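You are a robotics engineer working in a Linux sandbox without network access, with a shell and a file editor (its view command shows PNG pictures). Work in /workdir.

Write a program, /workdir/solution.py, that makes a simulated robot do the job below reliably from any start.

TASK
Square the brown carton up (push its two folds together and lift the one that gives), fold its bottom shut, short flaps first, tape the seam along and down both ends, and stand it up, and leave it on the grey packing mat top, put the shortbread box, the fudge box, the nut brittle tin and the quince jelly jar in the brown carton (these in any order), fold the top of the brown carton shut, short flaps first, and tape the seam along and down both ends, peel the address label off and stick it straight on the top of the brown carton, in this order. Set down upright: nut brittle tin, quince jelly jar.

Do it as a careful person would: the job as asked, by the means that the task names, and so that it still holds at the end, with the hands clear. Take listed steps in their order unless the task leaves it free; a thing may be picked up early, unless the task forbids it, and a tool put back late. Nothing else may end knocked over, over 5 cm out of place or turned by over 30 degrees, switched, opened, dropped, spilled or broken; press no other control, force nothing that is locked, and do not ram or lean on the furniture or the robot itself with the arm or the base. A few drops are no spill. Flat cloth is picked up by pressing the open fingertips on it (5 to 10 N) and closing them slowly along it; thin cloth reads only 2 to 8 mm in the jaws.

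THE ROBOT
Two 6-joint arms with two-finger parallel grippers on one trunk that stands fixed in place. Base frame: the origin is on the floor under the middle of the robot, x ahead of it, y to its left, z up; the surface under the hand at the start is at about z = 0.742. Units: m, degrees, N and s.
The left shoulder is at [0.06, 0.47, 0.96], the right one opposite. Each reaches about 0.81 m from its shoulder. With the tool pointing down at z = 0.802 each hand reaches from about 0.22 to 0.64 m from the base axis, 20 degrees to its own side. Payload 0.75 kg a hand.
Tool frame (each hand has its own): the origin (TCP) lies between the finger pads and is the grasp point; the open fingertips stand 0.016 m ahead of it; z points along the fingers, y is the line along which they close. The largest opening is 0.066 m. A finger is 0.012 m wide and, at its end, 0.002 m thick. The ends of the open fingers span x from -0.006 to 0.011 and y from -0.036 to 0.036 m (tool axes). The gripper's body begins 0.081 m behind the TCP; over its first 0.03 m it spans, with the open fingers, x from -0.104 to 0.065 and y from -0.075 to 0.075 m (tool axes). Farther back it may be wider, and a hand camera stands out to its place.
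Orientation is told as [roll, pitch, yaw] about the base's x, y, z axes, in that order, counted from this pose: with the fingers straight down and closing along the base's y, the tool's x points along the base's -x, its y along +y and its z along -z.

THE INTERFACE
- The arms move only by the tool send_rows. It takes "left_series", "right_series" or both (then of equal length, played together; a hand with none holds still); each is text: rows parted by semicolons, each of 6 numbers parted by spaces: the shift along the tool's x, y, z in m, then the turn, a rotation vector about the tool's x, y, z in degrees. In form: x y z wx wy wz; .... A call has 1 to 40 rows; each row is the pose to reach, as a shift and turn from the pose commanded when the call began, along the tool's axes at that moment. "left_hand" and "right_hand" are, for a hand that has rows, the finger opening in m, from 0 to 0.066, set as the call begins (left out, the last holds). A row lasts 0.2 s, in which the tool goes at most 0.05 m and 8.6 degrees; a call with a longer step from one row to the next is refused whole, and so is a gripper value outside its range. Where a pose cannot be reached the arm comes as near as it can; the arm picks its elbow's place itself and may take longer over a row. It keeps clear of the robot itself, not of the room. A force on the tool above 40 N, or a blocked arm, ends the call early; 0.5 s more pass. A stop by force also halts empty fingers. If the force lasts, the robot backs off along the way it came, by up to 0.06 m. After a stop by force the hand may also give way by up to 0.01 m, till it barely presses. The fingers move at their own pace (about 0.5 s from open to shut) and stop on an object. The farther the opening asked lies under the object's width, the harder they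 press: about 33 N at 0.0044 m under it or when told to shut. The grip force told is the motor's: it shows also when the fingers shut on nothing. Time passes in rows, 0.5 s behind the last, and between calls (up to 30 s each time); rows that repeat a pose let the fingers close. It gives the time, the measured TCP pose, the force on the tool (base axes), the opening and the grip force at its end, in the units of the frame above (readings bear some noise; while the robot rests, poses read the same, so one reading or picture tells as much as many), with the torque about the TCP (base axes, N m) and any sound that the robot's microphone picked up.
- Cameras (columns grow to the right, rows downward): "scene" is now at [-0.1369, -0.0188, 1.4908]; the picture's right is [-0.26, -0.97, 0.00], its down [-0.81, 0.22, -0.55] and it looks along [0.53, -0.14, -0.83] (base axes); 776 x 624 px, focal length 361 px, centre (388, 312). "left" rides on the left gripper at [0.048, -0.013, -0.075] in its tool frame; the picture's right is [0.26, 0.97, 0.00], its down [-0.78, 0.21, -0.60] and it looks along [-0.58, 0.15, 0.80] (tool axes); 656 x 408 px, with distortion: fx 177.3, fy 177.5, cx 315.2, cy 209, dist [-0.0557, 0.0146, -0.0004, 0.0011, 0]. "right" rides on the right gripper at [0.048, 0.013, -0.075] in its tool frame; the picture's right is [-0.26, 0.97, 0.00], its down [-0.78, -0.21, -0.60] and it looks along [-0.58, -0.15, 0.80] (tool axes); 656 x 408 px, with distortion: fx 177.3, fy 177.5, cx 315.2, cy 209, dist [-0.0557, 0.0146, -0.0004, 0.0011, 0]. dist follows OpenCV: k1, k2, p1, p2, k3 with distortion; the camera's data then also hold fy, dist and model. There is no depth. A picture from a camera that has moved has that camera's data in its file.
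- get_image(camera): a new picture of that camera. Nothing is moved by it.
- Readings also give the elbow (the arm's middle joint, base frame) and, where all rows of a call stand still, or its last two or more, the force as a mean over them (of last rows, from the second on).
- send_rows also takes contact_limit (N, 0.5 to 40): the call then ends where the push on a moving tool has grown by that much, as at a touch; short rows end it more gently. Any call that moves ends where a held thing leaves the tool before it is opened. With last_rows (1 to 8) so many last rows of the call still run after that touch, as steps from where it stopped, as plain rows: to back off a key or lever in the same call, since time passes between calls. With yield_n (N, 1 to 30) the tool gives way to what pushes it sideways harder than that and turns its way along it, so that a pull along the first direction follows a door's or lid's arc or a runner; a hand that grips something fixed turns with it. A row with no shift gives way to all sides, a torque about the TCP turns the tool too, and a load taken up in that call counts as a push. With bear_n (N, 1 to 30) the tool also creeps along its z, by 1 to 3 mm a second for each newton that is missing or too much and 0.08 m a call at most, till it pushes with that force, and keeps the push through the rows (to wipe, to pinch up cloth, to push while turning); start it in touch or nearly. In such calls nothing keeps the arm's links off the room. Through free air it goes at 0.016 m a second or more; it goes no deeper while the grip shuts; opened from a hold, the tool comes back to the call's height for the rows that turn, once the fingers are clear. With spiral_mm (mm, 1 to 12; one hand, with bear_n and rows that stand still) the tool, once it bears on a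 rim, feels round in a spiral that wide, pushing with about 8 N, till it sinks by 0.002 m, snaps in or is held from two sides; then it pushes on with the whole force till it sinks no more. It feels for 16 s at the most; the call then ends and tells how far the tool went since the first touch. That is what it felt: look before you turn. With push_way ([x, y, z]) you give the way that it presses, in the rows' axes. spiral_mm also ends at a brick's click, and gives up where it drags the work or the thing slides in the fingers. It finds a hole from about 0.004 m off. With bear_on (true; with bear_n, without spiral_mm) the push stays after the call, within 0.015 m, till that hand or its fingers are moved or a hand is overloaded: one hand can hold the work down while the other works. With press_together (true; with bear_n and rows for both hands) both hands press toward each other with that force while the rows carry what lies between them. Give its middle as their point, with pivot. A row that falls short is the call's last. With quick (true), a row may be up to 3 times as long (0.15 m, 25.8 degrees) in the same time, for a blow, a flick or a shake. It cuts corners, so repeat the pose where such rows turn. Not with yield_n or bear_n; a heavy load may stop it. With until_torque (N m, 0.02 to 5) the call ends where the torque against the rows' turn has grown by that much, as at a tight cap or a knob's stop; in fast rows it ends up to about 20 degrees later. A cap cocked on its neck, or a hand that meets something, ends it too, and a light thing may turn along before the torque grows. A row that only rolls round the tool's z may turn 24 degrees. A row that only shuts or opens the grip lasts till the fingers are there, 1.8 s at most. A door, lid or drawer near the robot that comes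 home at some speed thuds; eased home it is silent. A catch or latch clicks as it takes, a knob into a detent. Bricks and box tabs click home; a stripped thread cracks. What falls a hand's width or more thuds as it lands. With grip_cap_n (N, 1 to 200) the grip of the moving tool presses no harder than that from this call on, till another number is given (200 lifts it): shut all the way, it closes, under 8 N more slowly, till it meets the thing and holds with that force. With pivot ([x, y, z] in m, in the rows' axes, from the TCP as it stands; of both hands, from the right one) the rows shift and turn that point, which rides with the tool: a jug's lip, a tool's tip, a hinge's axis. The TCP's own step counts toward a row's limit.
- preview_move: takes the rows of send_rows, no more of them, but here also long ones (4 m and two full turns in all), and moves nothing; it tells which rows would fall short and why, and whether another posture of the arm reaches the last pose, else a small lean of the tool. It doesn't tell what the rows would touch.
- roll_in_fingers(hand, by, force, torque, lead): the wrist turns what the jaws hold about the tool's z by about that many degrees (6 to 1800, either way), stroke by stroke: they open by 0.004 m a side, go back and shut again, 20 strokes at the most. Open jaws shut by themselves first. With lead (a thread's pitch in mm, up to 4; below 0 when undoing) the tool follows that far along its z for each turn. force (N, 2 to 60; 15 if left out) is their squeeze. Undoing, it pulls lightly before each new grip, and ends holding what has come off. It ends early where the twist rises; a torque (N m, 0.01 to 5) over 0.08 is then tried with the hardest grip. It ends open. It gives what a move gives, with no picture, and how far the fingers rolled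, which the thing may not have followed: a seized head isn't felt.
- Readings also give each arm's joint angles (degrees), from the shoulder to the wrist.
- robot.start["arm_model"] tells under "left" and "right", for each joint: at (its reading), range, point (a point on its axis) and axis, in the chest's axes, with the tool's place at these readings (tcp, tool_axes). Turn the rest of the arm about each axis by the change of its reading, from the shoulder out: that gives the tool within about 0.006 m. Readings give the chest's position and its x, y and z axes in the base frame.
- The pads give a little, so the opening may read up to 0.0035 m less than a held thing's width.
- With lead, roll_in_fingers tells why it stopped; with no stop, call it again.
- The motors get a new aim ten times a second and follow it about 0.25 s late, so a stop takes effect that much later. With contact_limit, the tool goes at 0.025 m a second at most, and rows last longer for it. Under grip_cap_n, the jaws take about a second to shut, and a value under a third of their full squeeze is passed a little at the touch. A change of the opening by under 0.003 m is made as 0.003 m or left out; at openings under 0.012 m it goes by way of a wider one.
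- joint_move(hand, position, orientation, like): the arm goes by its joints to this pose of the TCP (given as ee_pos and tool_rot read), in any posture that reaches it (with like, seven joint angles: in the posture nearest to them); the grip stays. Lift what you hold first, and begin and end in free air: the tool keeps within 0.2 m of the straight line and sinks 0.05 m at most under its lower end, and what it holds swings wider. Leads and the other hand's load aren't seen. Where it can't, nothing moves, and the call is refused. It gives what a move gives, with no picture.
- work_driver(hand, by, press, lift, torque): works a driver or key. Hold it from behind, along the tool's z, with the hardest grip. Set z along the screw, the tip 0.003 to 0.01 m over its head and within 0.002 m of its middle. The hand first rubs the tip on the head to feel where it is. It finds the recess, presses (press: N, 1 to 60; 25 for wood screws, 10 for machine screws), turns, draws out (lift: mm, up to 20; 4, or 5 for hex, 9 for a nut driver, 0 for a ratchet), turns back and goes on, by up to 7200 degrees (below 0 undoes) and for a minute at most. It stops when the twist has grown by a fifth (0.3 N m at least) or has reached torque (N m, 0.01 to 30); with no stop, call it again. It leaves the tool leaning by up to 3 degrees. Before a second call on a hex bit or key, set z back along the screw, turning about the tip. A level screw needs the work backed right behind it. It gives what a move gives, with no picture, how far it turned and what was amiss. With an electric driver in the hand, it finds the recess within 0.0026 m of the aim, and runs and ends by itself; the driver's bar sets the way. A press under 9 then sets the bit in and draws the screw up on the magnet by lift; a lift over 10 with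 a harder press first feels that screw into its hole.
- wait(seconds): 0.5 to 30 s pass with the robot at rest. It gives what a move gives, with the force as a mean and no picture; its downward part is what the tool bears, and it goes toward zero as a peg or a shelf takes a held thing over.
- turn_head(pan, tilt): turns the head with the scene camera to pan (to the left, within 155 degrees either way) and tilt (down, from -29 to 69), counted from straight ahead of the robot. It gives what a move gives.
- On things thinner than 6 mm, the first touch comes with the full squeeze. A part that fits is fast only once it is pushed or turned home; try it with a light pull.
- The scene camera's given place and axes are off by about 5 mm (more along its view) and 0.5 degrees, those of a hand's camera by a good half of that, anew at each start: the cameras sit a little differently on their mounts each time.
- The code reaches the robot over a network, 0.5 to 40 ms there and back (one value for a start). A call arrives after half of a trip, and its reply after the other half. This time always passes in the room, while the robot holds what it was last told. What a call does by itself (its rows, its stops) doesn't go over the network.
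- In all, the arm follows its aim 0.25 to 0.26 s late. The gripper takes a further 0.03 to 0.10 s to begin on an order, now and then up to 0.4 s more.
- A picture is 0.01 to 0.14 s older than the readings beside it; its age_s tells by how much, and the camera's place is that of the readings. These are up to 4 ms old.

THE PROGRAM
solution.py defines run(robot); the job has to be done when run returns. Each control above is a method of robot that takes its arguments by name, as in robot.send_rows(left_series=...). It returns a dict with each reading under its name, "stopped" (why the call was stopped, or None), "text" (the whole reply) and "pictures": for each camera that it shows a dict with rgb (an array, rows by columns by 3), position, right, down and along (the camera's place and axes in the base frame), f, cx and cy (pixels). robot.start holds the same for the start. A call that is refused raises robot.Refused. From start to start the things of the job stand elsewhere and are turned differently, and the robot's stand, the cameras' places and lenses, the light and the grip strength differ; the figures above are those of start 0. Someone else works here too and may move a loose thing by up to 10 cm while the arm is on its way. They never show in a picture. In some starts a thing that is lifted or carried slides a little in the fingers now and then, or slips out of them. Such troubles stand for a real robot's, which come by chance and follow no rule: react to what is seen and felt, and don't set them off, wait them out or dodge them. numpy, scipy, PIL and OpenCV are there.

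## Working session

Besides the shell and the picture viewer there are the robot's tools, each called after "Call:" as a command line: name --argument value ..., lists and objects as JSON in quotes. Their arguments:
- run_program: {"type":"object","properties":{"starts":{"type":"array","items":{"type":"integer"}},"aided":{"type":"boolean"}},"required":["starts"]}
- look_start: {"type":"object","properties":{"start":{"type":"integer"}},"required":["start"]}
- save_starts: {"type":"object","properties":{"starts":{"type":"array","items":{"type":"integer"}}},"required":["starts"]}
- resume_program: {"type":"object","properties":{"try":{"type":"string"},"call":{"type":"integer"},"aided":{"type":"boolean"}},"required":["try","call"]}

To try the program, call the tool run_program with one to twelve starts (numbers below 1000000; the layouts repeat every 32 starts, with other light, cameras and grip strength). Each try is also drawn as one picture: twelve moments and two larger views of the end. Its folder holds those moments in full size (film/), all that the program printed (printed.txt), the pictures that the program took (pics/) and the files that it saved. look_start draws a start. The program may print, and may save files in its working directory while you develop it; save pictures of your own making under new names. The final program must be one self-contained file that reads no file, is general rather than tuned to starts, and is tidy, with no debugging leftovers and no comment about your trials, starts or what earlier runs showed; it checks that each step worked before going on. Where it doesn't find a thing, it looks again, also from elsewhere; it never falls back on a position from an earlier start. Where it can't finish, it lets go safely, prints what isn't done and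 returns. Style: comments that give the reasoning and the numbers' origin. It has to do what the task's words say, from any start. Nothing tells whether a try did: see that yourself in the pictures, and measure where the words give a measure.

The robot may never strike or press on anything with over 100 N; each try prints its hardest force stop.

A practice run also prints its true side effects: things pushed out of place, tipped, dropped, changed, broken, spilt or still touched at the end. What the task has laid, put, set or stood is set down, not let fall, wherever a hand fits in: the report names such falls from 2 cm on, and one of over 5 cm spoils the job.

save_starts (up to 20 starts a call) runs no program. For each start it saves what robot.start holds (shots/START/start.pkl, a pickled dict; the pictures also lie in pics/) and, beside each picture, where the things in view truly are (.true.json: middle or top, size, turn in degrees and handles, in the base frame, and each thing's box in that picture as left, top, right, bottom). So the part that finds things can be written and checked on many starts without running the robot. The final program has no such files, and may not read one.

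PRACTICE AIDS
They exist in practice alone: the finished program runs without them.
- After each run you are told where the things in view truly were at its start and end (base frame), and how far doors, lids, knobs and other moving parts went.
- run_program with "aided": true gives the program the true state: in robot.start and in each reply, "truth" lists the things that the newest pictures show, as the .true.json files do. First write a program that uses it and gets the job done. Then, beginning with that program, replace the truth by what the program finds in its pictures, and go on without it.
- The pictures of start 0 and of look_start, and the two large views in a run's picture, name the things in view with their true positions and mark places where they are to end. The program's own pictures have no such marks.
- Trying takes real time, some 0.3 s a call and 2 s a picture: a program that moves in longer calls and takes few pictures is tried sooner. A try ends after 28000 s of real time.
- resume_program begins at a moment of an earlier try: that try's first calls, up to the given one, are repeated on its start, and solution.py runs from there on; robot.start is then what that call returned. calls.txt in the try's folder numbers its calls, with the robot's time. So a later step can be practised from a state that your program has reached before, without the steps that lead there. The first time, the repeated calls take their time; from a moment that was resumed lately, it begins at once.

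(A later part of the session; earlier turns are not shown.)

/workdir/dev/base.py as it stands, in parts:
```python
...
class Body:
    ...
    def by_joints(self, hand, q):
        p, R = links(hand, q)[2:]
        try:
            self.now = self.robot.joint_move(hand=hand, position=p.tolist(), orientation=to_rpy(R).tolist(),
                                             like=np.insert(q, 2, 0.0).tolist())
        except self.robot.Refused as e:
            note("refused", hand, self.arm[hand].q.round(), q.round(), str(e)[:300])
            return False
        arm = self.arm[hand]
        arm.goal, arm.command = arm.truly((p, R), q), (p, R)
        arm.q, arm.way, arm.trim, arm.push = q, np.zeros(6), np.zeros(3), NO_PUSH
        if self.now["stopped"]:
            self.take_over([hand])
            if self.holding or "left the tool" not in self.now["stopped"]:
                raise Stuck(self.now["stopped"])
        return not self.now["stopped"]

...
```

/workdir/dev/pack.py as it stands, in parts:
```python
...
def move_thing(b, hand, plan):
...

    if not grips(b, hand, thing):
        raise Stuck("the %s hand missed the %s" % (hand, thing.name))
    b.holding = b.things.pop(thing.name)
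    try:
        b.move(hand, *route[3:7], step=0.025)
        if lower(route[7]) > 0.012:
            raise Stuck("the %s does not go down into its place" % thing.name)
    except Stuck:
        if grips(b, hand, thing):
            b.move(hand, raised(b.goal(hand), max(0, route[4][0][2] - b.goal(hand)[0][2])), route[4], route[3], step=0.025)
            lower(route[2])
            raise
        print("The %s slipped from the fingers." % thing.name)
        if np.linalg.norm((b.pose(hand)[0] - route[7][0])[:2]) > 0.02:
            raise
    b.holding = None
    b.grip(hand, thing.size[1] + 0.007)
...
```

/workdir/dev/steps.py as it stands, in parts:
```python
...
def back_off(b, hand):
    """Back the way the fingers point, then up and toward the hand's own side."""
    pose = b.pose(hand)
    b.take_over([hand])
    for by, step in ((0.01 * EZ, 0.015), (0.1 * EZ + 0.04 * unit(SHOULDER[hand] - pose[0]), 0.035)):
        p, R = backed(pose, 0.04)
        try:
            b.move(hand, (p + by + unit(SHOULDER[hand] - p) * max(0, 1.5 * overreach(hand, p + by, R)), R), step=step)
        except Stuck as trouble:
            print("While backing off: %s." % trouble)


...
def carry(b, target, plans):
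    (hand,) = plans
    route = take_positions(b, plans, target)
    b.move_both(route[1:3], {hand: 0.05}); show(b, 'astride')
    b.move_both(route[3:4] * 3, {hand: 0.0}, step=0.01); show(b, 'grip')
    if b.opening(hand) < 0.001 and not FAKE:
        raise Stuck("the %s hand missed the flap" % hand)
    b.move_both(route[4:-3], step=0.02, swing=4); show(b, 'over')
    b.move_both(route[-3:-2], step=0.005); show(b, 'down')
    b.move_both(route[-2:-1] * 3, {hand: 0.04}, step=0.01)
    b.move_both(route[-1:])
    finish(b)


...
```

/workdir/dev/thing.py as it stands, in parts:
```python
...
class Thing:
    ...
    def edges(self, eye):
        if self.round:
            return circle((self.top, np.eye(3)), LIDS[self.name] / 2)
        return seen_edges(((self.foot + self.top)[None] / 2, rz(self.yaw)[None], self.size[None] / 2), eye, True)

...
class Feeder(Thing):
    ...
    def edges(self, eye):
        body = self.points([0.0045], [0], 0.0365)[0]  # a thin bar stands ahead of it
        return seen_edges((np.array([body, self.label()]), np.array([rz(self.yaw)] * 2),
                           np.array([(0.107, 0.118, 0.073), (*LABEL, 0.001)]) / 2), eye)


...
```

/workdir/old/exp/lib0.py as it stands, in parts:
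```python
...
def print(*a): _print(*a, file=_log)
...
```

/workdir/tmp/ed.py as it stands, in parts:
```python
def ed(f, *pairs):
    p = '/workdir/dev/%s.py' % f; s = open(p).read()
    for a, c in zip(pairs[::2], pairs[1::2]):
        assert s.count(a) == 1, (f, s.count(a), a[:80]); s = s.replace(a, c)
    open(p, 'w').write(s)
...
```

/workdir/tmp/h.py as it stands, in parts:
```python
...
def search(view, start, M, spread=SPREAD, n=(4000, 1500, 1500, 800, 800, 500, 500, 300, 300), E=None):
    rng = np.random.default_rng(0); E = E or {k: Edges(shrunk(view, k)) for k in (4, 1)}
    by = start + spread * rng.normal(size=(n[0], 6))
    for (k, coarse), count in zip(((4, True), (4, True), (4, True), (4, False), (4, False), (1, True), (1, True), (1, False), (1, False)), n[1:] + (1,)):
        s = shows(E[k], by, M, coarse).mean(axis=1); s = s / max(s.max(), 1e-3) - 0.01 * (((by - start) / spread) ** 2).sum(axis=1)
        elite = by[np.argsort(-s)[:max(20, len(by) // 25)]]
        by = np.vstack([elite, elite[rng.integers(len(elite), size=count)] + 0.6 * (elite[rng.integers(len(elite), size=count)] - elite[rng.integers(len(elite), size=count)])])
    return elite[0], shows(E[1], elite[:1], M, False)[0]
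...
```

```bash
cd /workdir && cat > strip.py <<'E'
"""python3 strip.py: the finished program, without the debugging calls, into final.py"""
import ast, re
out = []
for name in 'base carton see find thing steps pack main'.split():
    src = open('dev/%s.py' % name).read()
    lines = src.split('\n')
    cuts = [n for n in ast.walk(ast.parse(src)) if isinstance(n, ast.Expr) and isinstance(n.value, ast.Call)
            and isinstance(n.value.func, ast.Name) and n.value.func.id in ('show', 'log', 'note', 'snap')]
    for n in sorted(cuts, key=lambda n: (-n.lineno, -n.col_offset)):
        assert n.lineno == n.end_lineno
        l = lines[n.lineno - 1]
        head, tail = l[:n.col_offset], l[n.end_col_offset:]
        lines[n.lineno - 1] = (head[:-2] + tail) if head.endswith('; ') else (head + tail[2:]) if tail.startswith('; ') else None
        assert lines[n.lineno - 1] is not None or not (head + tail).strip(), l
    src = '\n'.join(l for l in lines if l is not None)
    for a in (' or FAKE', ' and not FAKE', 'FAKE or '):
        src = src.replace(a, '')
    out.append(src)
src = open('dev/head.txt').read() + ''.join(out)
src = src.replace('except Stuck as trouble:\n        if last', 'except Stuck:\n        if last').replace('except self.robot.Refused as e:', 'except self.robot.Refused:')
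assert not re.search(r'FAKE|\b(show|note|snap)\(|[^.]\blog\(', src), re.search(r'.*(FAKE|\b(show|note|snap)\(|[^.]\blog\().*', src)[0]
compile(src, 'final.py', 'exec')
open('final.py', 'w').write(src)
print(src.count('\n'), 'lines; longest', max(map(len, src.split('\n'))))
E
cat > dev/head.txt <<'E'
"""Put a carton up, pack it, tape it and label it with two soft arms and three cameras.

The cameras and the joints' readings are first calibrated on the mat's edges. From then on every step
fits a model of the carton and the things to a new picture, plans routes that the wrists can follow,
moves, and looks again to see that it worked. Lengths are in m, angles in degrees, forces in N.
"""
E
python3 strip.py; python3 -m pyflakes final.py 2>&1 | head; grep -il "slipped\|left the tool" runs/0[67]*/log.txt runs/08*/log.txt runs/0[678]*/printed.txt 2>/dev/null | head -20; grep -h "left the tool\|slip" runs/0[678]*/log.txt runs/0[678]*/printed.txt | cut -c1-170 | sort | uniq -c | sort -rn | head -20
```

```text
2885 lines; longest 169
python3.13: No module named pyflakes
runs/068_start1/log.txt
runs/068_start10/log.txt
runs/068_start14/log.txt
runs/068_start2/log.txt
runs/068_start3/log.txt
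runs/069_start0/log.txt
runs/069_start10/log.txt
runs/069_start15/log.txt
runs/069_start3/log.txt
runs/069_start5/log.txt
runs/074_start14/log.txt
runs/074_start3/log.txt
runs/074_start5/log.txt
runs/075_start0/log.txt
runs/075_start12/log.txt
runs/075_start7/log.txt
runs/077_start0/log.txt
runs/077_start1/log.txt
runs/077_start14/log.txt
runs/077_start18/log.txt
      2 STOP 223 stopped in row 2 (right hand): the held thing left the tool; the commanded pose is now the measured one
      2 STOP 190 stopped in row 2 (right hand): the held thing left the tool; the commanded pose is now the measured one
      2 STOP 189 stopped in row 2 (right hand): the held thing left the tool; the commanded pose is now the measured one
      2 STOP 187 stopped in row 2 (right hand): the held thing left the tool; the commanded pose is now the measured one
      2 STOP 184 stopped in row 2 (right hand): the held thing left the tool; the commanded pose is now the measured one
      1 STOP 331 stopped in row 2 (right hand): the held thing left the tool; the commanded pose is now the measured one
      1 STOP 315 stopped in row 4 (left hand): the held thing left the tool; the commanded pose is now the measured one
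      1 STOP 303 stopped in row 1 (left hand): the held thing left the tool; the commanded pose is now the measured one
      1 STOP 292 stopped in row 5 (left hand): the held thing left the tool; the commanded pose is now the measured one
      1 STOP 291 stopped in row 2 (right hand): the held thing left the tool; the commanded pose is now the measured one
      1 STOP 288 stopped in row 5 (left hand): the held thing left the tool; the commanded pose is now the measured one
      1 STOP 278 stopped in row 5 (left hand): the held thing left the tool; the commanded pose is now the measured one
      1 STOP 277 stopped in row 1 (left hand): the held thing left the tool; the commanded pose is now the measured one
      1 STOP 276 stopped in row 2 (left hand): the held thing left the tool; the commanded pose is now the measured one
      1 STOP 271 stopped in row 3 (left hand): the held thing left the tool; the commanded pose is now the measured one
      1 STOP 248 stopped in row 3 (left hand): the held thing left the tool; the commanded pose is now the measured one
      1 STOP 241 stopped in row 2 (left hand): the held thing left the tool; the commanded pose is now the measured one
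      1 STOP 240 stopped in row 1 (right hand): the held thing left the tool; the commanded pose is now the measured one
      1 STOP 238 stopped in row 5 (left hand): the held thing left the tool; the commanded pose is now the measured one
      1 STOP 228 stopped in row 2 (right hand): the held thing left the tool; the commanded pose is now the measured one
```

```bash
cd /workdir && grep -h "^STUCK" runs/07[79]*/log.txt runs/08*/log.txt | sed -E 's/^STUCK [0-9]+ //; s/row [0-9]+/row N/; s/\[.*//' | cut -c1-150 | sort | uniq -c | sort -rn | head -50; grep -l "slipped" runs/*/printed.txt; ls runs/081_start10; cat runs/081_start10/printed.txt | tail -5
```

```text
     14 square the carton up the carton does not stay square
     12 stick the label on the left arm finds no way to 
      8 square the carton up the left hand has no way to pin the ledge
      6 square the carton up the right hand has no way to lift the fold
      6 shut and tape the top the strip of tape has a gap
      6 shut and tape the bottom the tape gun is not to be seen
      4 stick the label on the label feeder is not to be seen
      4 shut and tape the top the right hand has no way to fold a long flap
      4 shut and tape the bottom a long flap still stands open
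      4 make room the nut brittle tin is not where it was
      4 fold the top's short flaps the right hand missed the flap
      3 stick the label on the left hand has no way to lay the label
      3 square the carton up the carton is not where it was
      3 shut and tape the bottom there is no place from which to go on with the carton
      3 shut and tape the bottom the tape gun is not in the hand as it should be
      3 shut and tape the bottom the tape gun has caught on the carton
      3 shut and tape the bottom the strip of tape has a gap
      3 shut and tape the bottom the carton is not to be made out
      3 pack the goods the quince jelly jar is not to be seen
      3 pack the goods the fudge box is not where it was
      3 pack the goods no hand can bring the fudge box to the carton
      2 stick the label on the label feeder is not where it was
      2 square the carton up the right hand has no way to drag the carton
      2 square the carton up stopped in row N (right hand): the arm was blocked; the commanded pose is now the measured one
      2 square the carton up a move keeps falling short
      2 shut and tape the top the tape does not hold the flaps
      2 shut and tape the top the left hand has no way to hold both flaps
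      2 shut and tape the bottom the tape does not hold the flaps
      2 shut and tape the bottom stopped in row N (right hand): the arm was blocked; the commanded pose is now the measured one
      2 shut and tape the bottom a long flap is not held down
      2 pack the goods the left hand missed the fudge box
      1 stick the label on the carton is not where it was
      1 stick the label on stopped (right hand): the arm was blocked (hand on the other arm); the commanded pose is now the measured one
      1 stick the label on stopped (left hand): the force on the tool passed its limit at 40 N (the readings are from after the stop); the commanded pose is n
      1 square the carton up the carton is not to be made out
      1 square the carton up stopped in row N (right hand): the force on the tool passed its limit at 52 N (the readings are from after the stop); the command
      1 square the carton up stopped in row N (right hand): the force on the tool passed its limit at 46 N (the readings are from after the stop); the command
      1 square the carton up stopped in row N (right hand): the force on the tool passed its limit at 40 N (the readings are from after the stop); the command
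      1 square the carton up stopped in row N (left hand): the force on the tool passed its limit at 40 N (the readings are from after the stop); the commande
      1 square the carton up stopped (left hand): the arm was blocked (hand on something outside); the commanded pose is now the measured one
      1 shut and tape the bottom stopped in row N (right hand): the force on the tool passed its limit at 40 N (the readings are from after the stop); the com
      1 pack the goods the shortbread box is not where it was
      1 pack the goods the right hand missed the fudge box
      1 pack the goods the nut brittle tin is not where it was
      1 pack the goods the left hand missed the shortbread box
      1 make room the nut brittle tin is not to be seen
      1 make room the nut brittle tin does not go down into its place
      1 fold the bottom's short flaps stopped in row N (right hand): the force on the tool passed its limit at 42 N (the readings are from after the stop); th
calls.txt
film
film.png
log.txt
mark_1.pkl
mark_10.pkl
mark_10_576.pkl
mark_10_590.pkl
mark_11.pkl
mark_11_718.pkl
mark_11_760.pkl
mark_12.pkl
mark_13.pkl
mark_2.pkl
mark_2_124.pkl
mark_2_76.pkl
mark_3.pkl
mark_3_137.pkl
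mark_4.pkl
mark_4_149.pkl
mark_4_161.pkl
mark_5.pkl
mark_5_173.pkl
mark_5_187.pkl
mark_5_201.pkl
mark_5_221.pkl
mark_6.pkl
mark_6_330.pkl
mark_6_349.pkl
mark_6_361.pkl
mark_7.pkl
mark_7_376.pkl
mark_7_388.pkl
mark_7_400.pkl
mark_8.pkl
mark_8_413.pkl
mark_8_433.pkl
mark_8_467.pkl
mark_8_502.pkl
mark_8_538.pkl
mark_9.pkl
mark_9_552.pkl
mark_9_564.pkl
pics
printed.txt
solution.py
views
Could not pack the goods: the nut brittle tin is not where it was.
Could not shut and tape the top: the left hand has no way to hold both flaps.
```

View /workdir/runs/081_start10/film.png

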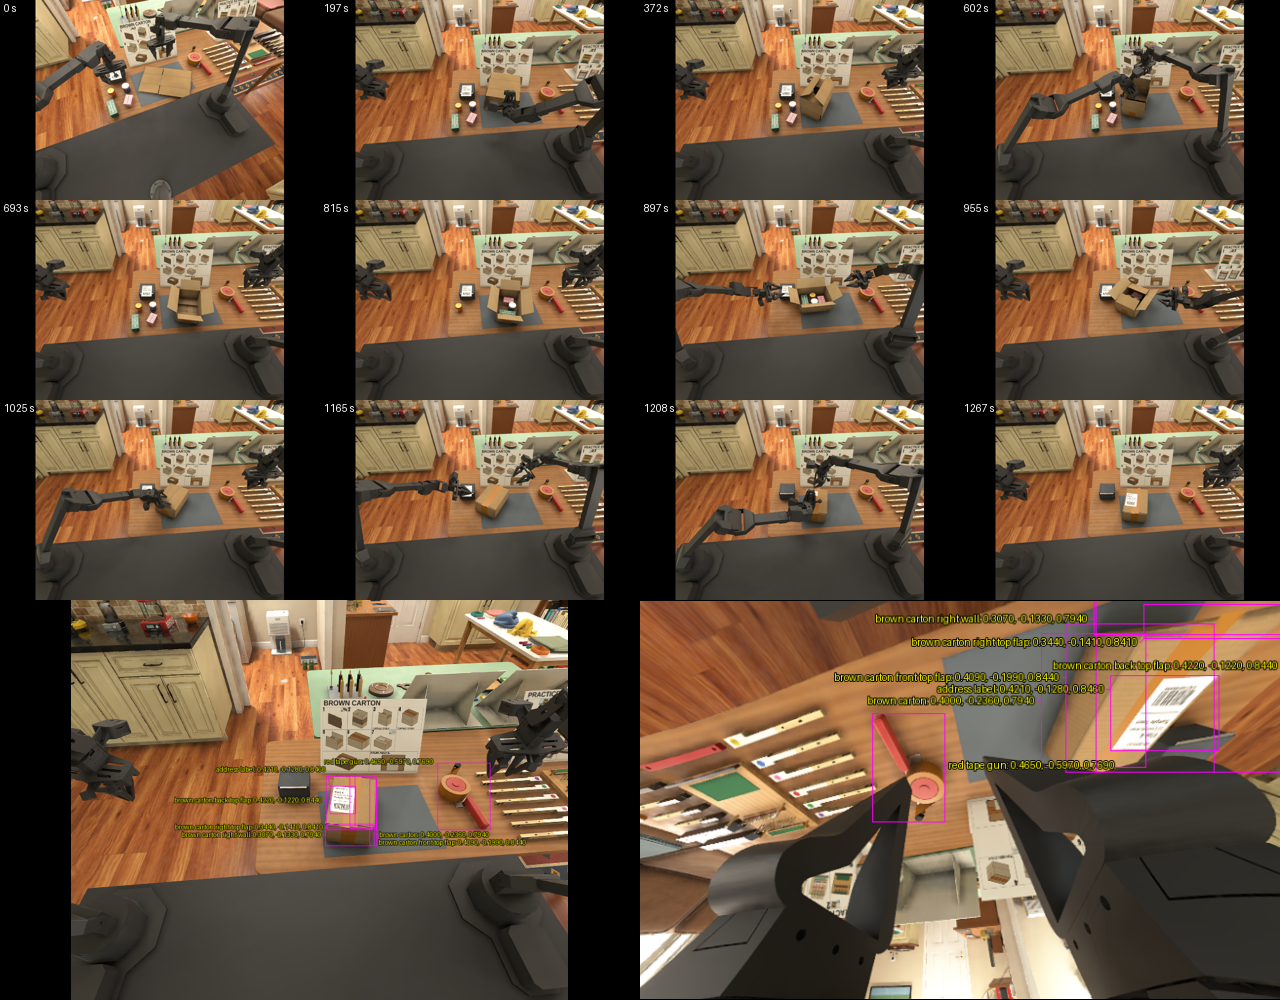

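```bash
cd /workdir && ./mk && ./fk 15 24 && cp -r dev old/dev_082
```

```text
15: fake 15 ok: calls 493 time 848  | mv 6 carry 7 drag 1 low: pin_the_ledge:-1  
24: fake 24 ok: calls 499 time 853  | mv 7 carry 6 drag 1 low:  
```

Call:
run_program --starts '[72,79,88,66,78,83,65,71,82,87,93,91]' --aided true

```text
start 72: the program ran to its end; ended at 316 s after 172 calls; force stops 0; side effects: parcel front bottom is still touched; picture: runs/082_start72/film.png
truly, at the start (base frame, m): brown carton middle [0.431, -0.174, 0.743], turned -79.0 degrees; grey packing mat top top [0.46, -0.21, 0.741], turned -90.0 degrees; shortbread box middle [0.349, 0.14, 0.76], turned -36.0 degrees; brown carton inside top [0.387, -0.183, 0.82], turned -79.0 degrees; fudge box middle [0.334, 0.03, 0.759], turned 79.0 degrees; nut brittle tin middle [0.65, -0.124, 0.771], turned 168.0 degrees; quince jelly jar middle [0.476, 0.143, 0.769], turned -102.0 degrees; address label middle [0.581, 0.102, 0.815], turned -115.0 degrees; brown carton left wall middle [0.425, -0.14, 0.75], turned to 2.0 degrees (shut 90.0, open 0.0); brown carton left bottom flap middle [0.341, -0.156, 0.75], turned to 0.0 degrees (shut 90.0, open 0.0); brown carton front bottom flap middle [0.344, -0.191, 0.743], turned to 0.0 degrees (shut 90.0, open 0.0); brown carton left top flap middle [0.508, -0.123, 0.75], turned to 0.0 degrees (shut 90.0, open 0.0); label feeder middle [0.605, 0.091, 0.777], turned -115.0 degrees; brown carton back bottom flap middle [0.373, -0.338, 0.752], turned to 0.0 degrees (shut 90.0, open 0.0); brown carton front top flap middle [0.518, -0.157, 0.743], turned to 0.0 degrees (shut 90.0, open 0.0); brown carton back wall middle [0.46, -0.321, 0.752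], turned to 178.0 degrees (shut 90.0, open 0.0)
truly, at the end (base frame, m): brown carton middle [0.308, 0.435, 0.948], turned -16.0 degrees; grey packing mat top top [0.46, -0.21, 0.741], turned -90.0 degrees; shortbread box middle [0.349, 0.14, 0.76], turned -36.0 degrees; brown carton inside top [0.306, 0.492, 1.016], turned -16.0 degrees; fudge box middle [0.334, 0.03, 0.759], turned 79.0 degrees; nut brittle tin middle [0.432, 0.071, 0.771], turned -168.0 degrees; quince jelly jar middle [0.476, 0.143, 0.769], turned -102.0 degrees; address label middle [0.581, 0.102, 0.815], turned -115.0 degrees; brown carton front bottom flap middle [0.279, 0.407, 1.027], turned to -2.9 degrees (shut 90.0, open 0.0); brown carton right bottom flap middle [0.405, 0.447, 1.082], turned to 0.0 degrees (shut 90.0, open 0.0); brown carton left bottom flap middle [0.197, 0.507, 1.026], turned to 0.0 degrees (shut 90.0, open 0.0); brown carton back bottom flap middle [0.32, 0.544, 1.087], turned to 0.0 degrees (shut 90.0, open 0.0); brown carton right wall middle [0.433, 0.473, 1.006], turned to 83.3 degrees (shut 90.0, open 0.0); brown carton left wall middle [0.224, 0.532, 0.95], turned to 83.3 degrees (shut 90.0, open 0.0); brown carton back wall middle [0.349, 0.57, 1.008], turned to 96.7 degrees (shut 90.0, open 0.0); brown carton front top flap middle [0.337, 0.462, 0.868], turned to 0.7 degrees (shut 90.0, open 0.0)
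truly, parts that move: brown carton left wall turns from 90 (shut) to 0 (open) degrees: 2 at the start, 2 to 133.8 on the way, 83.3 at the end; brown carton left bottom flap turns from 90 (shut) to 0 (open) degrees: 0 at the start, 0 to 0 on the way, 0 at the end; brown carton front bottom flap turns from 90 (shut) to 0 (open) degrees: 0 at the start, -3.1 to 0.8 on the way, -2.9 at the end; brown carton left top flap turns from 90 (shut) to 0 (open) degrees: 0 at the start, 0 to 0 on the way, 0 at the end; brown carton back bottom flap turns from 90 (shut) to 0 (open) degrees: 0 at the start, 0 to 0 on the way, 0 at the end; brown carton front top flap turns from 90 (shut) to 0 (open) degrees: 0 at the start, 0 to 0.8 on the way, 0.7 at the end; brown carton back wall turns from 90 (shut) to 0 (open) degrees: 178 at the start, 46.2 to 178 on the way, 96.7 at the end; brown carton back top flap turns from 90 (shut) to 0 (open) degrees: 0 at the start, 0 to 0 on the way, 0 at the end
Could not square the carton up: the left hand has no way to carry the carton.
Could not square the carton up: the left hand has no way to carry the carton.
Could not square the carton up: the left hand has no way to carry the carton.
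Could not square the carton up: the left hand has no way to carry the carton.

start 79: the program ran to its end; ended at 651 s after 408 calls; force stops 0; side effects: none; picture: runs/082_start79/film.png
truly, at the start (base frame, m): brown carton middle [0.433, -0.204, 0.743], turned -57.0 degrees; grey packing mat top top [0.46, -0.26, 0.741], turned -90.0 degrees; shortbread box middle [0.363, 0.082, 0.76], turned -4.0 degrees; brown carton inside top [0.396, -0.228, 0.82], turned -57.0 degrees; fudge box middle [0.309, -0.008, 0.758], turned 87.0 degrees; nut brittle tin middle [0.419, 0.001, 0.771], turned -136.0 degrees; quince jelly jar middle [0.478, 0.104, 0.769], turned -84.0 degrees; address label middle [0.562, 0.033, 0.815], turned -94.0 degrees; brown carton back bottom flap middle [0.44, -0.378, 0.752], turned to 0.0 degrees (shut 90.0, open 0.0); brown carton back wall middle [0.515, -0.329, 0.752], turned to 178.0 degrees (shut 90.0, open 0.0); brown carton back top flap middle [0.589, -0.281, 0.752], turned to 0.0 degrees (shut 90.0, open 0.0); brown carton front bottom flap middle [0.359, -0.252, 0.743], turned to 0.0 degrees (shut 90.0, open 0.0); red tape gun middle [0.465, -0.586, 0.769], turned 3.0 degrees; brown carton left bottom flap middle [0.343, -0.22, 0.75], turned to 0.0 degrees (shut 90.0, open 0.0); brown carton left wall middle [0.414, -0.174, 0.75], turned to 2.0 degrees (shut 90.0, open 0.0); label feeder middle [0.588, 0.031, 0.777], turned -94.0 degrees
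truly, at the end (base frame, m): brown carton middle [0.421, -0.248, 0.868], turned -30.0 degrees; grey packing mat top top [0.46, -0.26, 0.741], turned -90.0 degrees; shortbread box middle [0.363, 0.082, 0.76], turned -4.0 degrees; brown carton inside top [0.46, -0.182, 0.913], turned -30.0 degrees; fudge box middle [0.307, 0.0, 0.758], turned 81.0 degrees; nut brittle tin middle [0.419, 0.001, 0.771], turned -136.0 degrees; quince jelly jar middle [0.478, 0.104, 0.769], turned -84.0 degrees; address label middle [0.562, 0.033, 0.815], turned -94.0 degrees; brown carton front bottom flap middle [0.44, -0.215, 0.918], turned to 90.9 degrees (shut 90.0, open 0.0); brown carton left bottom flap middle [0.396, -0.145, 0.906], turned to 103.6 degrees (shut 90.0, open 0.0); brown carton front top flap middle [0.421, -0.248, 0.779], turned to 0.8 degrees (shut 90.0, open 0.0); brown carton back bottom flap middle [0.481, -0.15, 0.918], turned to 91.0 degrees (shut 90.0, open 0.0); brown carton left wall middle [0.364, -0.126, 0.868], turned to 89.2 degrees (shut 90.0, open 0.0)
truly, parts that move: brown carton back bottom flap turns from 90 (shut) to 0 (open) degrees: 0 at the start, -11.9 to 91 on the way, 91 at the end; brown carton back wall turns from 90 (shut) to 0 (open) degrees: 178 at the start, 45 to 178 on the way, 90.8 at the end; brown carton back top flap turns from 90 (shut) to 0 (open) degrees: 0 at the start, -0.8 to 2.5 on the way, 1.5 at the end; brown carton front bottom flap turns from 90 (shut) to 0 (open) degrees: 0 at the start, -2.3 to 91 on the way, 90.9 at the end; brown carton left bottom flap turns from 90 (shut) to 0 (open) degrees: 0 at the start, 0 to 171.6 on the way, 103.6 at the end; brown carton left wall turns from 90 (shut) to 0 (open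) degrees: 2 at the start, 2 to 126 on the way, 89.2 at the end; brown carton front top flap turns from 90 (shut) to 0 (open) degrees: 0 at the start, 0 to 2.7 on the way, 0.8 at the end; brown carton left top flap turns from 90 (shut) to 0 (open) degrees: 0 at the start, 0 to 0 on the way, 0 at the end
Could not shut and tape the bottom: stopped (right hand): the held thing left the tool; the commanded pose is now the measured one.
Could not shut and tape the bottom: the tape gun is not to be seen.
Could not shut and tape the bottom: the tape gun is not to be seen.
Could not shut and tape the bottom: the tape gun is not to be seen.

start 88: the program ran to its end; ended at 1449 s after 942 calls; force stops 0; side effects: none; picture: runs/082_start88/film.png
truly, at the start (base frame, m): brown carton middle [0.442, -0.282, 0.743], turned -111.0 degrees; grey packing mat top top [0.46, -0.26, 0.741], turned -90.0 degrees; shortbread box middle [0.314, 0.116, 0.76], turned -103.0 degrees; brown carton inside top [0.401, -0.266, 0.82], turned -111.0 degrees; fudge box middle [0.34, -0.027, 0.759], turned -153.0 degrees; nut brittle tin middle [0.476, 0.032, 0.771], turned -5.0 degrees; quince jelly jar middle [0.395, 0.095, 0.769], turned -101.0 degrees; address label middle [0.591, 0.042, 0.815], turned -116.0 degrees; brown carton left bottom flap middle [0.375, -0.219, 0.75], turned to 0.0 degrees (shut 90.0, open 0.0); brown carton front bottom flap middle [0.359, -0.25, 0.743], turned to 0.0 degrees (shut 90.0, open 0.0); brown carton left wall middle [0.455, -0.249, 0.75], turned to 2.0 degrees (shut 90.0, open 0.0); label feeder middle [0.614, 0.03, 0.777], turned -116.0 degrees; brown carton back bottom flap middle [0.306, -0.391, 0.752], turned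 to 0.0 degrees (shut 90.0, open 0.0); brown carton back wall middle [0.389, -0.422, 0.752], turned to 178.0 degrees (shut 90.0, open 0.0); brown carton left top flap middle [0.534, -0.279, 0.75], turned to 0.0 degrees (shut 90.0, open 0.0); brown carton front top flap middle [0.525, -0.313, 0.743], turned to 0.0 degrees (shut 90.0, open 0.0)
truly, at the end (base frame, m): brown carton middle [0.419, -0.262, 0.794], turned 143.0 degrees; grey packing mat top top [0.46, -0.26, 0.741], turned -90.0 degrees; address label middle [0.478, -0.176, 0.846], turned -127.0 degrees; brown carton front top flap middle [0.442, -0.232, 0.844], turned to 90.2 degrees (shut 90.0, open 0.0); red tape gun middle [0.504, -0.599, 0.769], turned -10.0 degrees; brown carton right top flap middle [0.404, -0.153, 0.841], turned to 90.0 degrees (shut 90.0, open 0.0); brown carton back top flap middle [0.483, -0.166, 0.844], turned to 90.3 degrees (shut 90.0, open 0.0)
truly, parts that move: brown carton left bottom flap turns from 90 (shut) to 0 (open) degrees: 0 at the start, -0.1 to 172 on the way, 89.7 at the end; brown carton front bottom flap turns from 90 (shut) to 0 (open) degrees: 0 at the start, -8.3 to 90.6 on the way, 90 at the end; brown carton left wall turns from 90 (shut) to 0 (open) degrees: 2 at the start, 2 to 128.1 on the way, 87.4 at the end; brown carton back bottom flap turns from 90 (shut) to 0 (open) degrees: 0 at the start, -9.3 to 90.6 on the way, 90 at the end; brown carton back wall turns from 90 (shut) to 0 (open) degrees: 178 at the start, 51.9 to 178 on the way, 92.6 at the end; brown carton left top flap turns from 90 (shut) to 0 (open) degrees: 0 at the start, -105.5 to 131.5 on the way, 90 at the end; brown carton front top flap turns from 90 (shut) to 0 (open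) degrees: 0 at the start, -98.9 to 90.3 on the way, 90.2 at the end; brown carton back top flap turns from 90 (shut) to 0 (open) degrees: 0 at the start, -106.7 to 90.3 on the way, 90.3 at the end
Could not square the carton up: the left fingertip does not come to rest on the ledge.
Could not pack the goods: the shortbread box does not go down into its place.
Could not pack the goods: the shortbread box does not go down into its place.

start 66: the program ran to its end; ended at 279 s after 147 calls; force stops 0; side effects: parcel front bottom is still touched; picture: runs/082_start66/film.png
truly, at the start (base frame, m): grey packing mat top top [0.46, -0.16, 0.741], turned -90.0 degrees; shortbread box middle [0.354, 0.215, 0.76], turned -160.0 degrees; brown carton inside top [0.437, -0.097, 0.82], turned -112.0 degrees; fudge box middle [0.351, 0.11, 0.758], turned -158.0 degrees; nut brittle tin middle [0.451, 0.101, 0.771], turned 3.0 degrees; quince jelly jar middle [0.484, 0.214, 0.769], turned -100.0 degrees; address label middle [0.598, 0.142, 0.815], turned -112.0 degrees; brown carton back bottom flap middle [0.341, -0.22, 0.752], turned to 0.0 degrees (shut 90.0, open 0.0); brown carton back wall middle [0.424, -0.253, 0.752], turned to 178.0 degrees (shut 90.0, open 0.0); brown carton front bottom flap middle [0.396, -0.081, 0.743], turned to 0.0 degrees (shut 90.0, open 0.0); brown carton left bottom flap middle [0.413, -0.049, 0.75], turned to 0.0 degrees (shut 90.0, open 0.0); brown carton left wall middle [0.492, -0.081, 0.75], turned to 2.0 degrees (shut 90.0, open 0.0); brown carton back top flap middle [0.506, -0.285, 0.752], turned to 0.0 degrees (shut 90.0, open 0.0); brown carton front top flap middle [0.561, -0.146, 0.743], turned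 to 0.0 degrees (shut 90.0, open 0.0); brown carton left top flap middle [0.571, -0.112, 0.75], turned to 0.0 degrees (shut 90.0, open 0.0); label feeder middle [0.622, 0.132, 0.777], turned -112.0 degrees
truly, at the end (base frame, m): brown carton middle [0.315, 0.431, 0.949], turned -17.0 degrees; grey packing mat top top [0.46, -0.16, 0.741], turned -90.0 degrees; shortbread box middle [0.354, 0.215, 0.76], turned -160.0 degrees; brown carton inside top [0.316, 0.489, 1.017], turned -17.0 degrees; fudge box middle [0.351, 0.11, 0.758], turned -158.0 degrees; nut brittle tin middle [0.451, 0.101, 0.771], turned 3.0 degrees; quince jelly jar middle [0.484, 0.214, 0.769], turned -100.0 degrees; address label middle [0.598, 0.142, 0.815], turned -112.0 degrees; brown carton front bottom flap middle [0.288, 0.403, 1.029], turned to -3.5 degrees (shut 90.0, open 0.0); brown carton right bottom flap middle [0.418, 0.442, 1.081], turned to -0.0 degrees (shut 90.0, open 0.0); brown carton left bottom flap middle [0.209, 0.506, 1.031], turned to -1.0 degrees (shut 90.0, open 0.0); brown carton back bottom flap middle [0.336, 0.539, 1.088], turned to 0.0 degrees (shut 90.0, open 0.0); brown carton right wall middle [0.444, 0.466, 1.003], turned to 82.1 degrees (shut 90.0, open 0.0); brown carton left wall middle [0.235, 0.53, 0.954], turned to 82.1 degrees (shut 90.0, open 0.0); brown carton back wall middle [0.363, 0.565, 1.007], turned to 97.9 degrees (shut 90.0, open 0.0); brown carton front top flap middle [0.342, 0.456, 0.869], turned to 0.7 degrees (shut 90.0, open 0.0)
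truly, parts that move: brown carton back bottom flap turns from 90 (shut) to 0 (open) degrees: 0 at the start, 0 to 0 on the way, 0 at the end; brown carton back wall turns from 90 (shut) to 0 (open) degrees: 178 at the start, 46.7 to 178 on the way, 97.9 at the end; brown carton front bottom flap turns from 90 (shut) to 0 (open) degrees: 0 at the start, -3.5 to 1.1 on the way, -3.5 at the end; brown carton left bottom flap turns from 90 (shut) to 0 (open) degrees: 0 at the start, -1.2 to 0 on the way, -1 at the end; brown carton left wall turns from 90 (shut) to 0 (open) degrees: 2 at the start, 2 to 133.3 on the way, 82.1 at the end; brown carton back top flap turns from 90 (shut) to 0 (open) degrees: 0 at the start, 0 to 0 on the way, 0 at the end; brown carton front top flap turns from 90 (shut) to 0 (open) degrees: 0 at the start, 0 to 0.8 on the way, 0.7 at the end; brown carton left top flap turns from 90 (shut) to 0 (open) degrees: 0 at the start, 0 to 0 on the way, 0 at the end
Could not square the carton up: the left hand has no way to carry the carton.
Could not square the carton up: the left hand has no way to carry the carton.
Could not square the carton up: the left hand has no way to carry the carton.
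Could not square the carton up: the left hand has no way to carry the carton.

start 78: the program ran to its end; ended at 855 s after 530 calls; force stops 0; side effects: none; picture: runs/082_start78/film.png
truly, at the start (base frame, m): brown carton middle [0.41, 0.015, 0.743], turned -90.0 degrees; grey packing mat top top [0.41, -0.06, 0.741], turned -90.0 degrees; shortbread box middle [0.325, 0.3, 0.76], turned -2.0 degrees; brown carton inside top [0.365, 0.015, 0.82], turned -90.0 degrees; fudge box middle [0.285, 0.201, 0.758], turned 89.0 degrees; nut brittle tin middle [0.405, 0.205, 0.771], turned -90.0 degrees; quince jelly jar middle [0.435, 0.3, 0.769], turned -90.0 degrees; address label middle [0.53, 0.25, 0.815], turned -90.0 degrees; label feeder middle [0.556, 0.25, 0.777], turned -90.0 degrees; brown carton back bottom flap middle [0.321, -0.135, 0.752], turned to 0.0 degrees (shut 90.0, open 0.0); brown carton front bottom flap middle [0.321, 0.015, 0.743], turned to 0.0 degrees (shut 90.0, open 0.0); brown carton left bottom flap middle [0.325, 0.05, 0.75], turned to 0.0 degrees (shut 90.0, open 0.0); brown carton back wall middle [0.41, -0.135, 0.752], turned to 178.0 degrees (shut 90.0, open 0.0); brown carton left wall middle [0.41, 0.05, 0.75], turned to 2.0 degrees (shut 90.0, open 0.0); brown carton left top flap middle [0.495, 0.05, 0.75], turned to 0.0 degrees (shut 90.0, open 0.0); brown carton back top flap middle [0.499, -0.135, 0.752], turned to 0.0 degrees (shut 90.0, open 0.0)
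truly, at the end (base frame, m): brown carton middle [0.387, -0.229, 0.794], turned 166.0 degrees; grey packing mat top top [0.41, -0.06, 0.741], turned -90.0 degrees; shortbread box middle [0.325, 0.3, 0.76], turned -2.0 degrees; brown carton inside top [0.405, -0.154, 0.749], turned 166.0 degrees; fudge box middle [0.263, 0.019, 0.759], turned 112.0 degrees; nut brittle tin middle [0.405, 0.205, 0.771], turned -90.0 degrees; quince jelly jar middle [0.435, 0.3, 0.769], turned -90.0 degrees; address label middle [0.53, 0.25, 0.815], turned -90.0 degrees; brown carton right wall middle [0.293, -0.127, 0.794], turned to 87.4 degrees (shut 90.0, open 0.0); brown carton right top flap middle [0.265, -0.121, 0.866], turned to -49.3 degrees (shut 90.0, open 0.0); brown carton right bottom flap middle [0.33, -0.134, 0.755], turned to 102.2 degrees (shut 90.0, open 0.0); brown carton back wall middle [0.417, -0.078, 0.794], turned to 92.6 degrees (shut 90.0, open 0.0); brown carton back top flap middle [0.425, -0.047, 0.865], turned to -57.2 degrees (shut 90.0, open 0.0); brown carton back bottom flap middle [0.408, -0.115, 0.743], turned to 90.4 degrees (shut 90.0, open 0.0); brown carton front bottom flap middle [0.396, -0.192, 0.744], turned to 90.4 degrees (shut 90.0, open 0.0); brown carton front top flap middle [0.379, -0.259, 0.867], turned to -53.6 degrees (shut 90.0, open 0.0)
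truly, parts that move: brown carton back bottom flap turns from 90 (shut) to 0 (open) degrees: 0 at the start, -1.8 to 90.7 on the way, 90.4 at the end; brown carton front bottom flap turns from 90 (shut) to 0 (open) degrees: 0 at the start, -2.2 to 90.7 on the way, 90.4 at the end; brown carton left bottom flap turns from 90 (shut) to 0 (open) degrees: 0 at the start, -0.2 to 172 on the way, 101.7 at the end; brown carton back wall turns from 90 (shut) to 0 (open) degrees: 178 at the start, 45.5 to 178 on the way, 92.6 at the end; brown carton left wall turns from 90 (shut) to 0 (open) degrees: 2 at the start, 2 to 134.5 on the way, 87.4 at the end; brown carton left top flap turns from 90 (shut) to 0 (open) degrees: 0 at the start, -107.8 to 0.5 on the way, -57.3 at the end; brown carton back top flap turns from 90 (shut) to 0 (open) degrees: 0 at the start, -105.6 to 1.9 on the way, -57.2 at the end; brown carton front top flap turns from 90 (shut) to 0 (open) degrees: 0 at the start, -99.9 to 2 on the way, -53.6 at the end
Could not square the carton up: the carton does not stay square.
Could not pack the goods: the fudge box is not where it was.
Could not pack the goods: the fudge box is not where it was.
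Could not pack the goods: the fudge box is not where it was.
Could not pack the goods: the fudge box is not where it was.

start 83: the program ran to its end; ended at 198 s after 132 calls; force stops 0; side effects: parcel front bottom is still touched; picture: runs/082_start83/film.png
truly, at the start (base frame, m): brown carton middle [0.432, -0.124, 0.743], turned -61.0 degrees; grey packing mat top top [0.46, -0.16, 0.741], turned -90.0 degrees; shortbread box middle [0.349, 0.22, 0.76], turned 33.0 degrees; brown carton inside top [0.393, -0.146, 0.82], turned -61.0 degrees; fudge box middle [0.383, 0.103, 0.758], turned 106.0 degrees; nut brittle tin middle [0.503, 0.116, 0.771], turned 51.0 degrees; quince jelly jar middle [0.523, 0.213, 0.769], turned -24.0 degrees; address label middle [0.66, 0.147, 0.815], turned -116.0 degrees; brown carton left bottom flap middle [0.341, -0.134, 0.75], turned to 0.0 degrees (shut 90.0, open 0.0); brown carton front bottom flap middle [0.354, -0.167, 0.743], turned to 0.0 degrees (shut 90.0, open 0.0); brown carton left wall middle [0.415, -0.093, 0.75], turned to 2.0 degrees (shut 90.0, open 0.0); brown carton back bottom flap middle [0.427, -0.298, 0.752], turned to 0.0 degrees (shut 90.0, open 0.0); brown carton left top flap middle [0.489, -0.052, 0.75], turned to 0.0 degrees (shut 90.0, open 0.0); brown carton front top flap middle [0.51, -0.081, 0.743], turned to 0.0 degrees (shut 90.0, open 0.0); brown carton back wall middle [0.505, -0.255, 0.752], turned to 178.0 degrees (shut 90.0, open 0.0); brown carton back top flap middle [0.582, -0.212, 0.752], turned to 0.0 degrees (shut 90.0, open 0.0)
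truly, at the end (base frame, m): brown carton middle [0.303, 0.431, 0.951], turned -16.0 degrees; grey packing mat top top [0.46, -0.16, 0.741], turned -90.0 degrees; shortbread box middle [0.349, 0.22, 0.76], turned 33.0 degrees; brown carton inside top [0.303, 0.488, 1.019], turned -16.0 degrees; fudge box middle [0.383, 0.103, 0.758], turned 106.0 degrees; nut brittle tin middle [0.503, 0.116, 0.771], turned 51.0 degrees; quince jelly jar middle [0.523, 0.213, 0.769], turned -24.0 degrees; address label middle [0.66, 0.147, 0.815], turned -116.0 degrees; brown carton front bottom flap middle [0.275, 0.403, 1.031], turned to -3.2 degrees (shut 90.0, open 0.0); brown carton right bottom flap middle [0.403, 0.443, 1.083], turned to 0.0 degrees (shut 90.0, open 0.0); brown carton left bottom flap middle [0.194, 0.504, 1.032], turned to 0.0 degrees (shut 90.0, open 0.0); brown carton back bottom flap middle [0.318, 0.54, 1.09], turned to 0.0 degrees (shut 90.0, open 0.0); brown carton right wall middle [0.429, 0.468, 1.006], turned to 83.6 degrees (shut 90.0, open 0.0); brown carton left wall middle [0.219, 0.529, 0.955], turned to 83.6 degrees (shut 90.0, open 0.0); brown carton back wall middle [0.345, 0.566, 1.01], turned to 96.4 degrees (shut 90.0, open 0.0); brown carton front top flap middle [0.33, 0.458, 0.871], turned to 0.8 degrees (shut 90.0, open 0.0)
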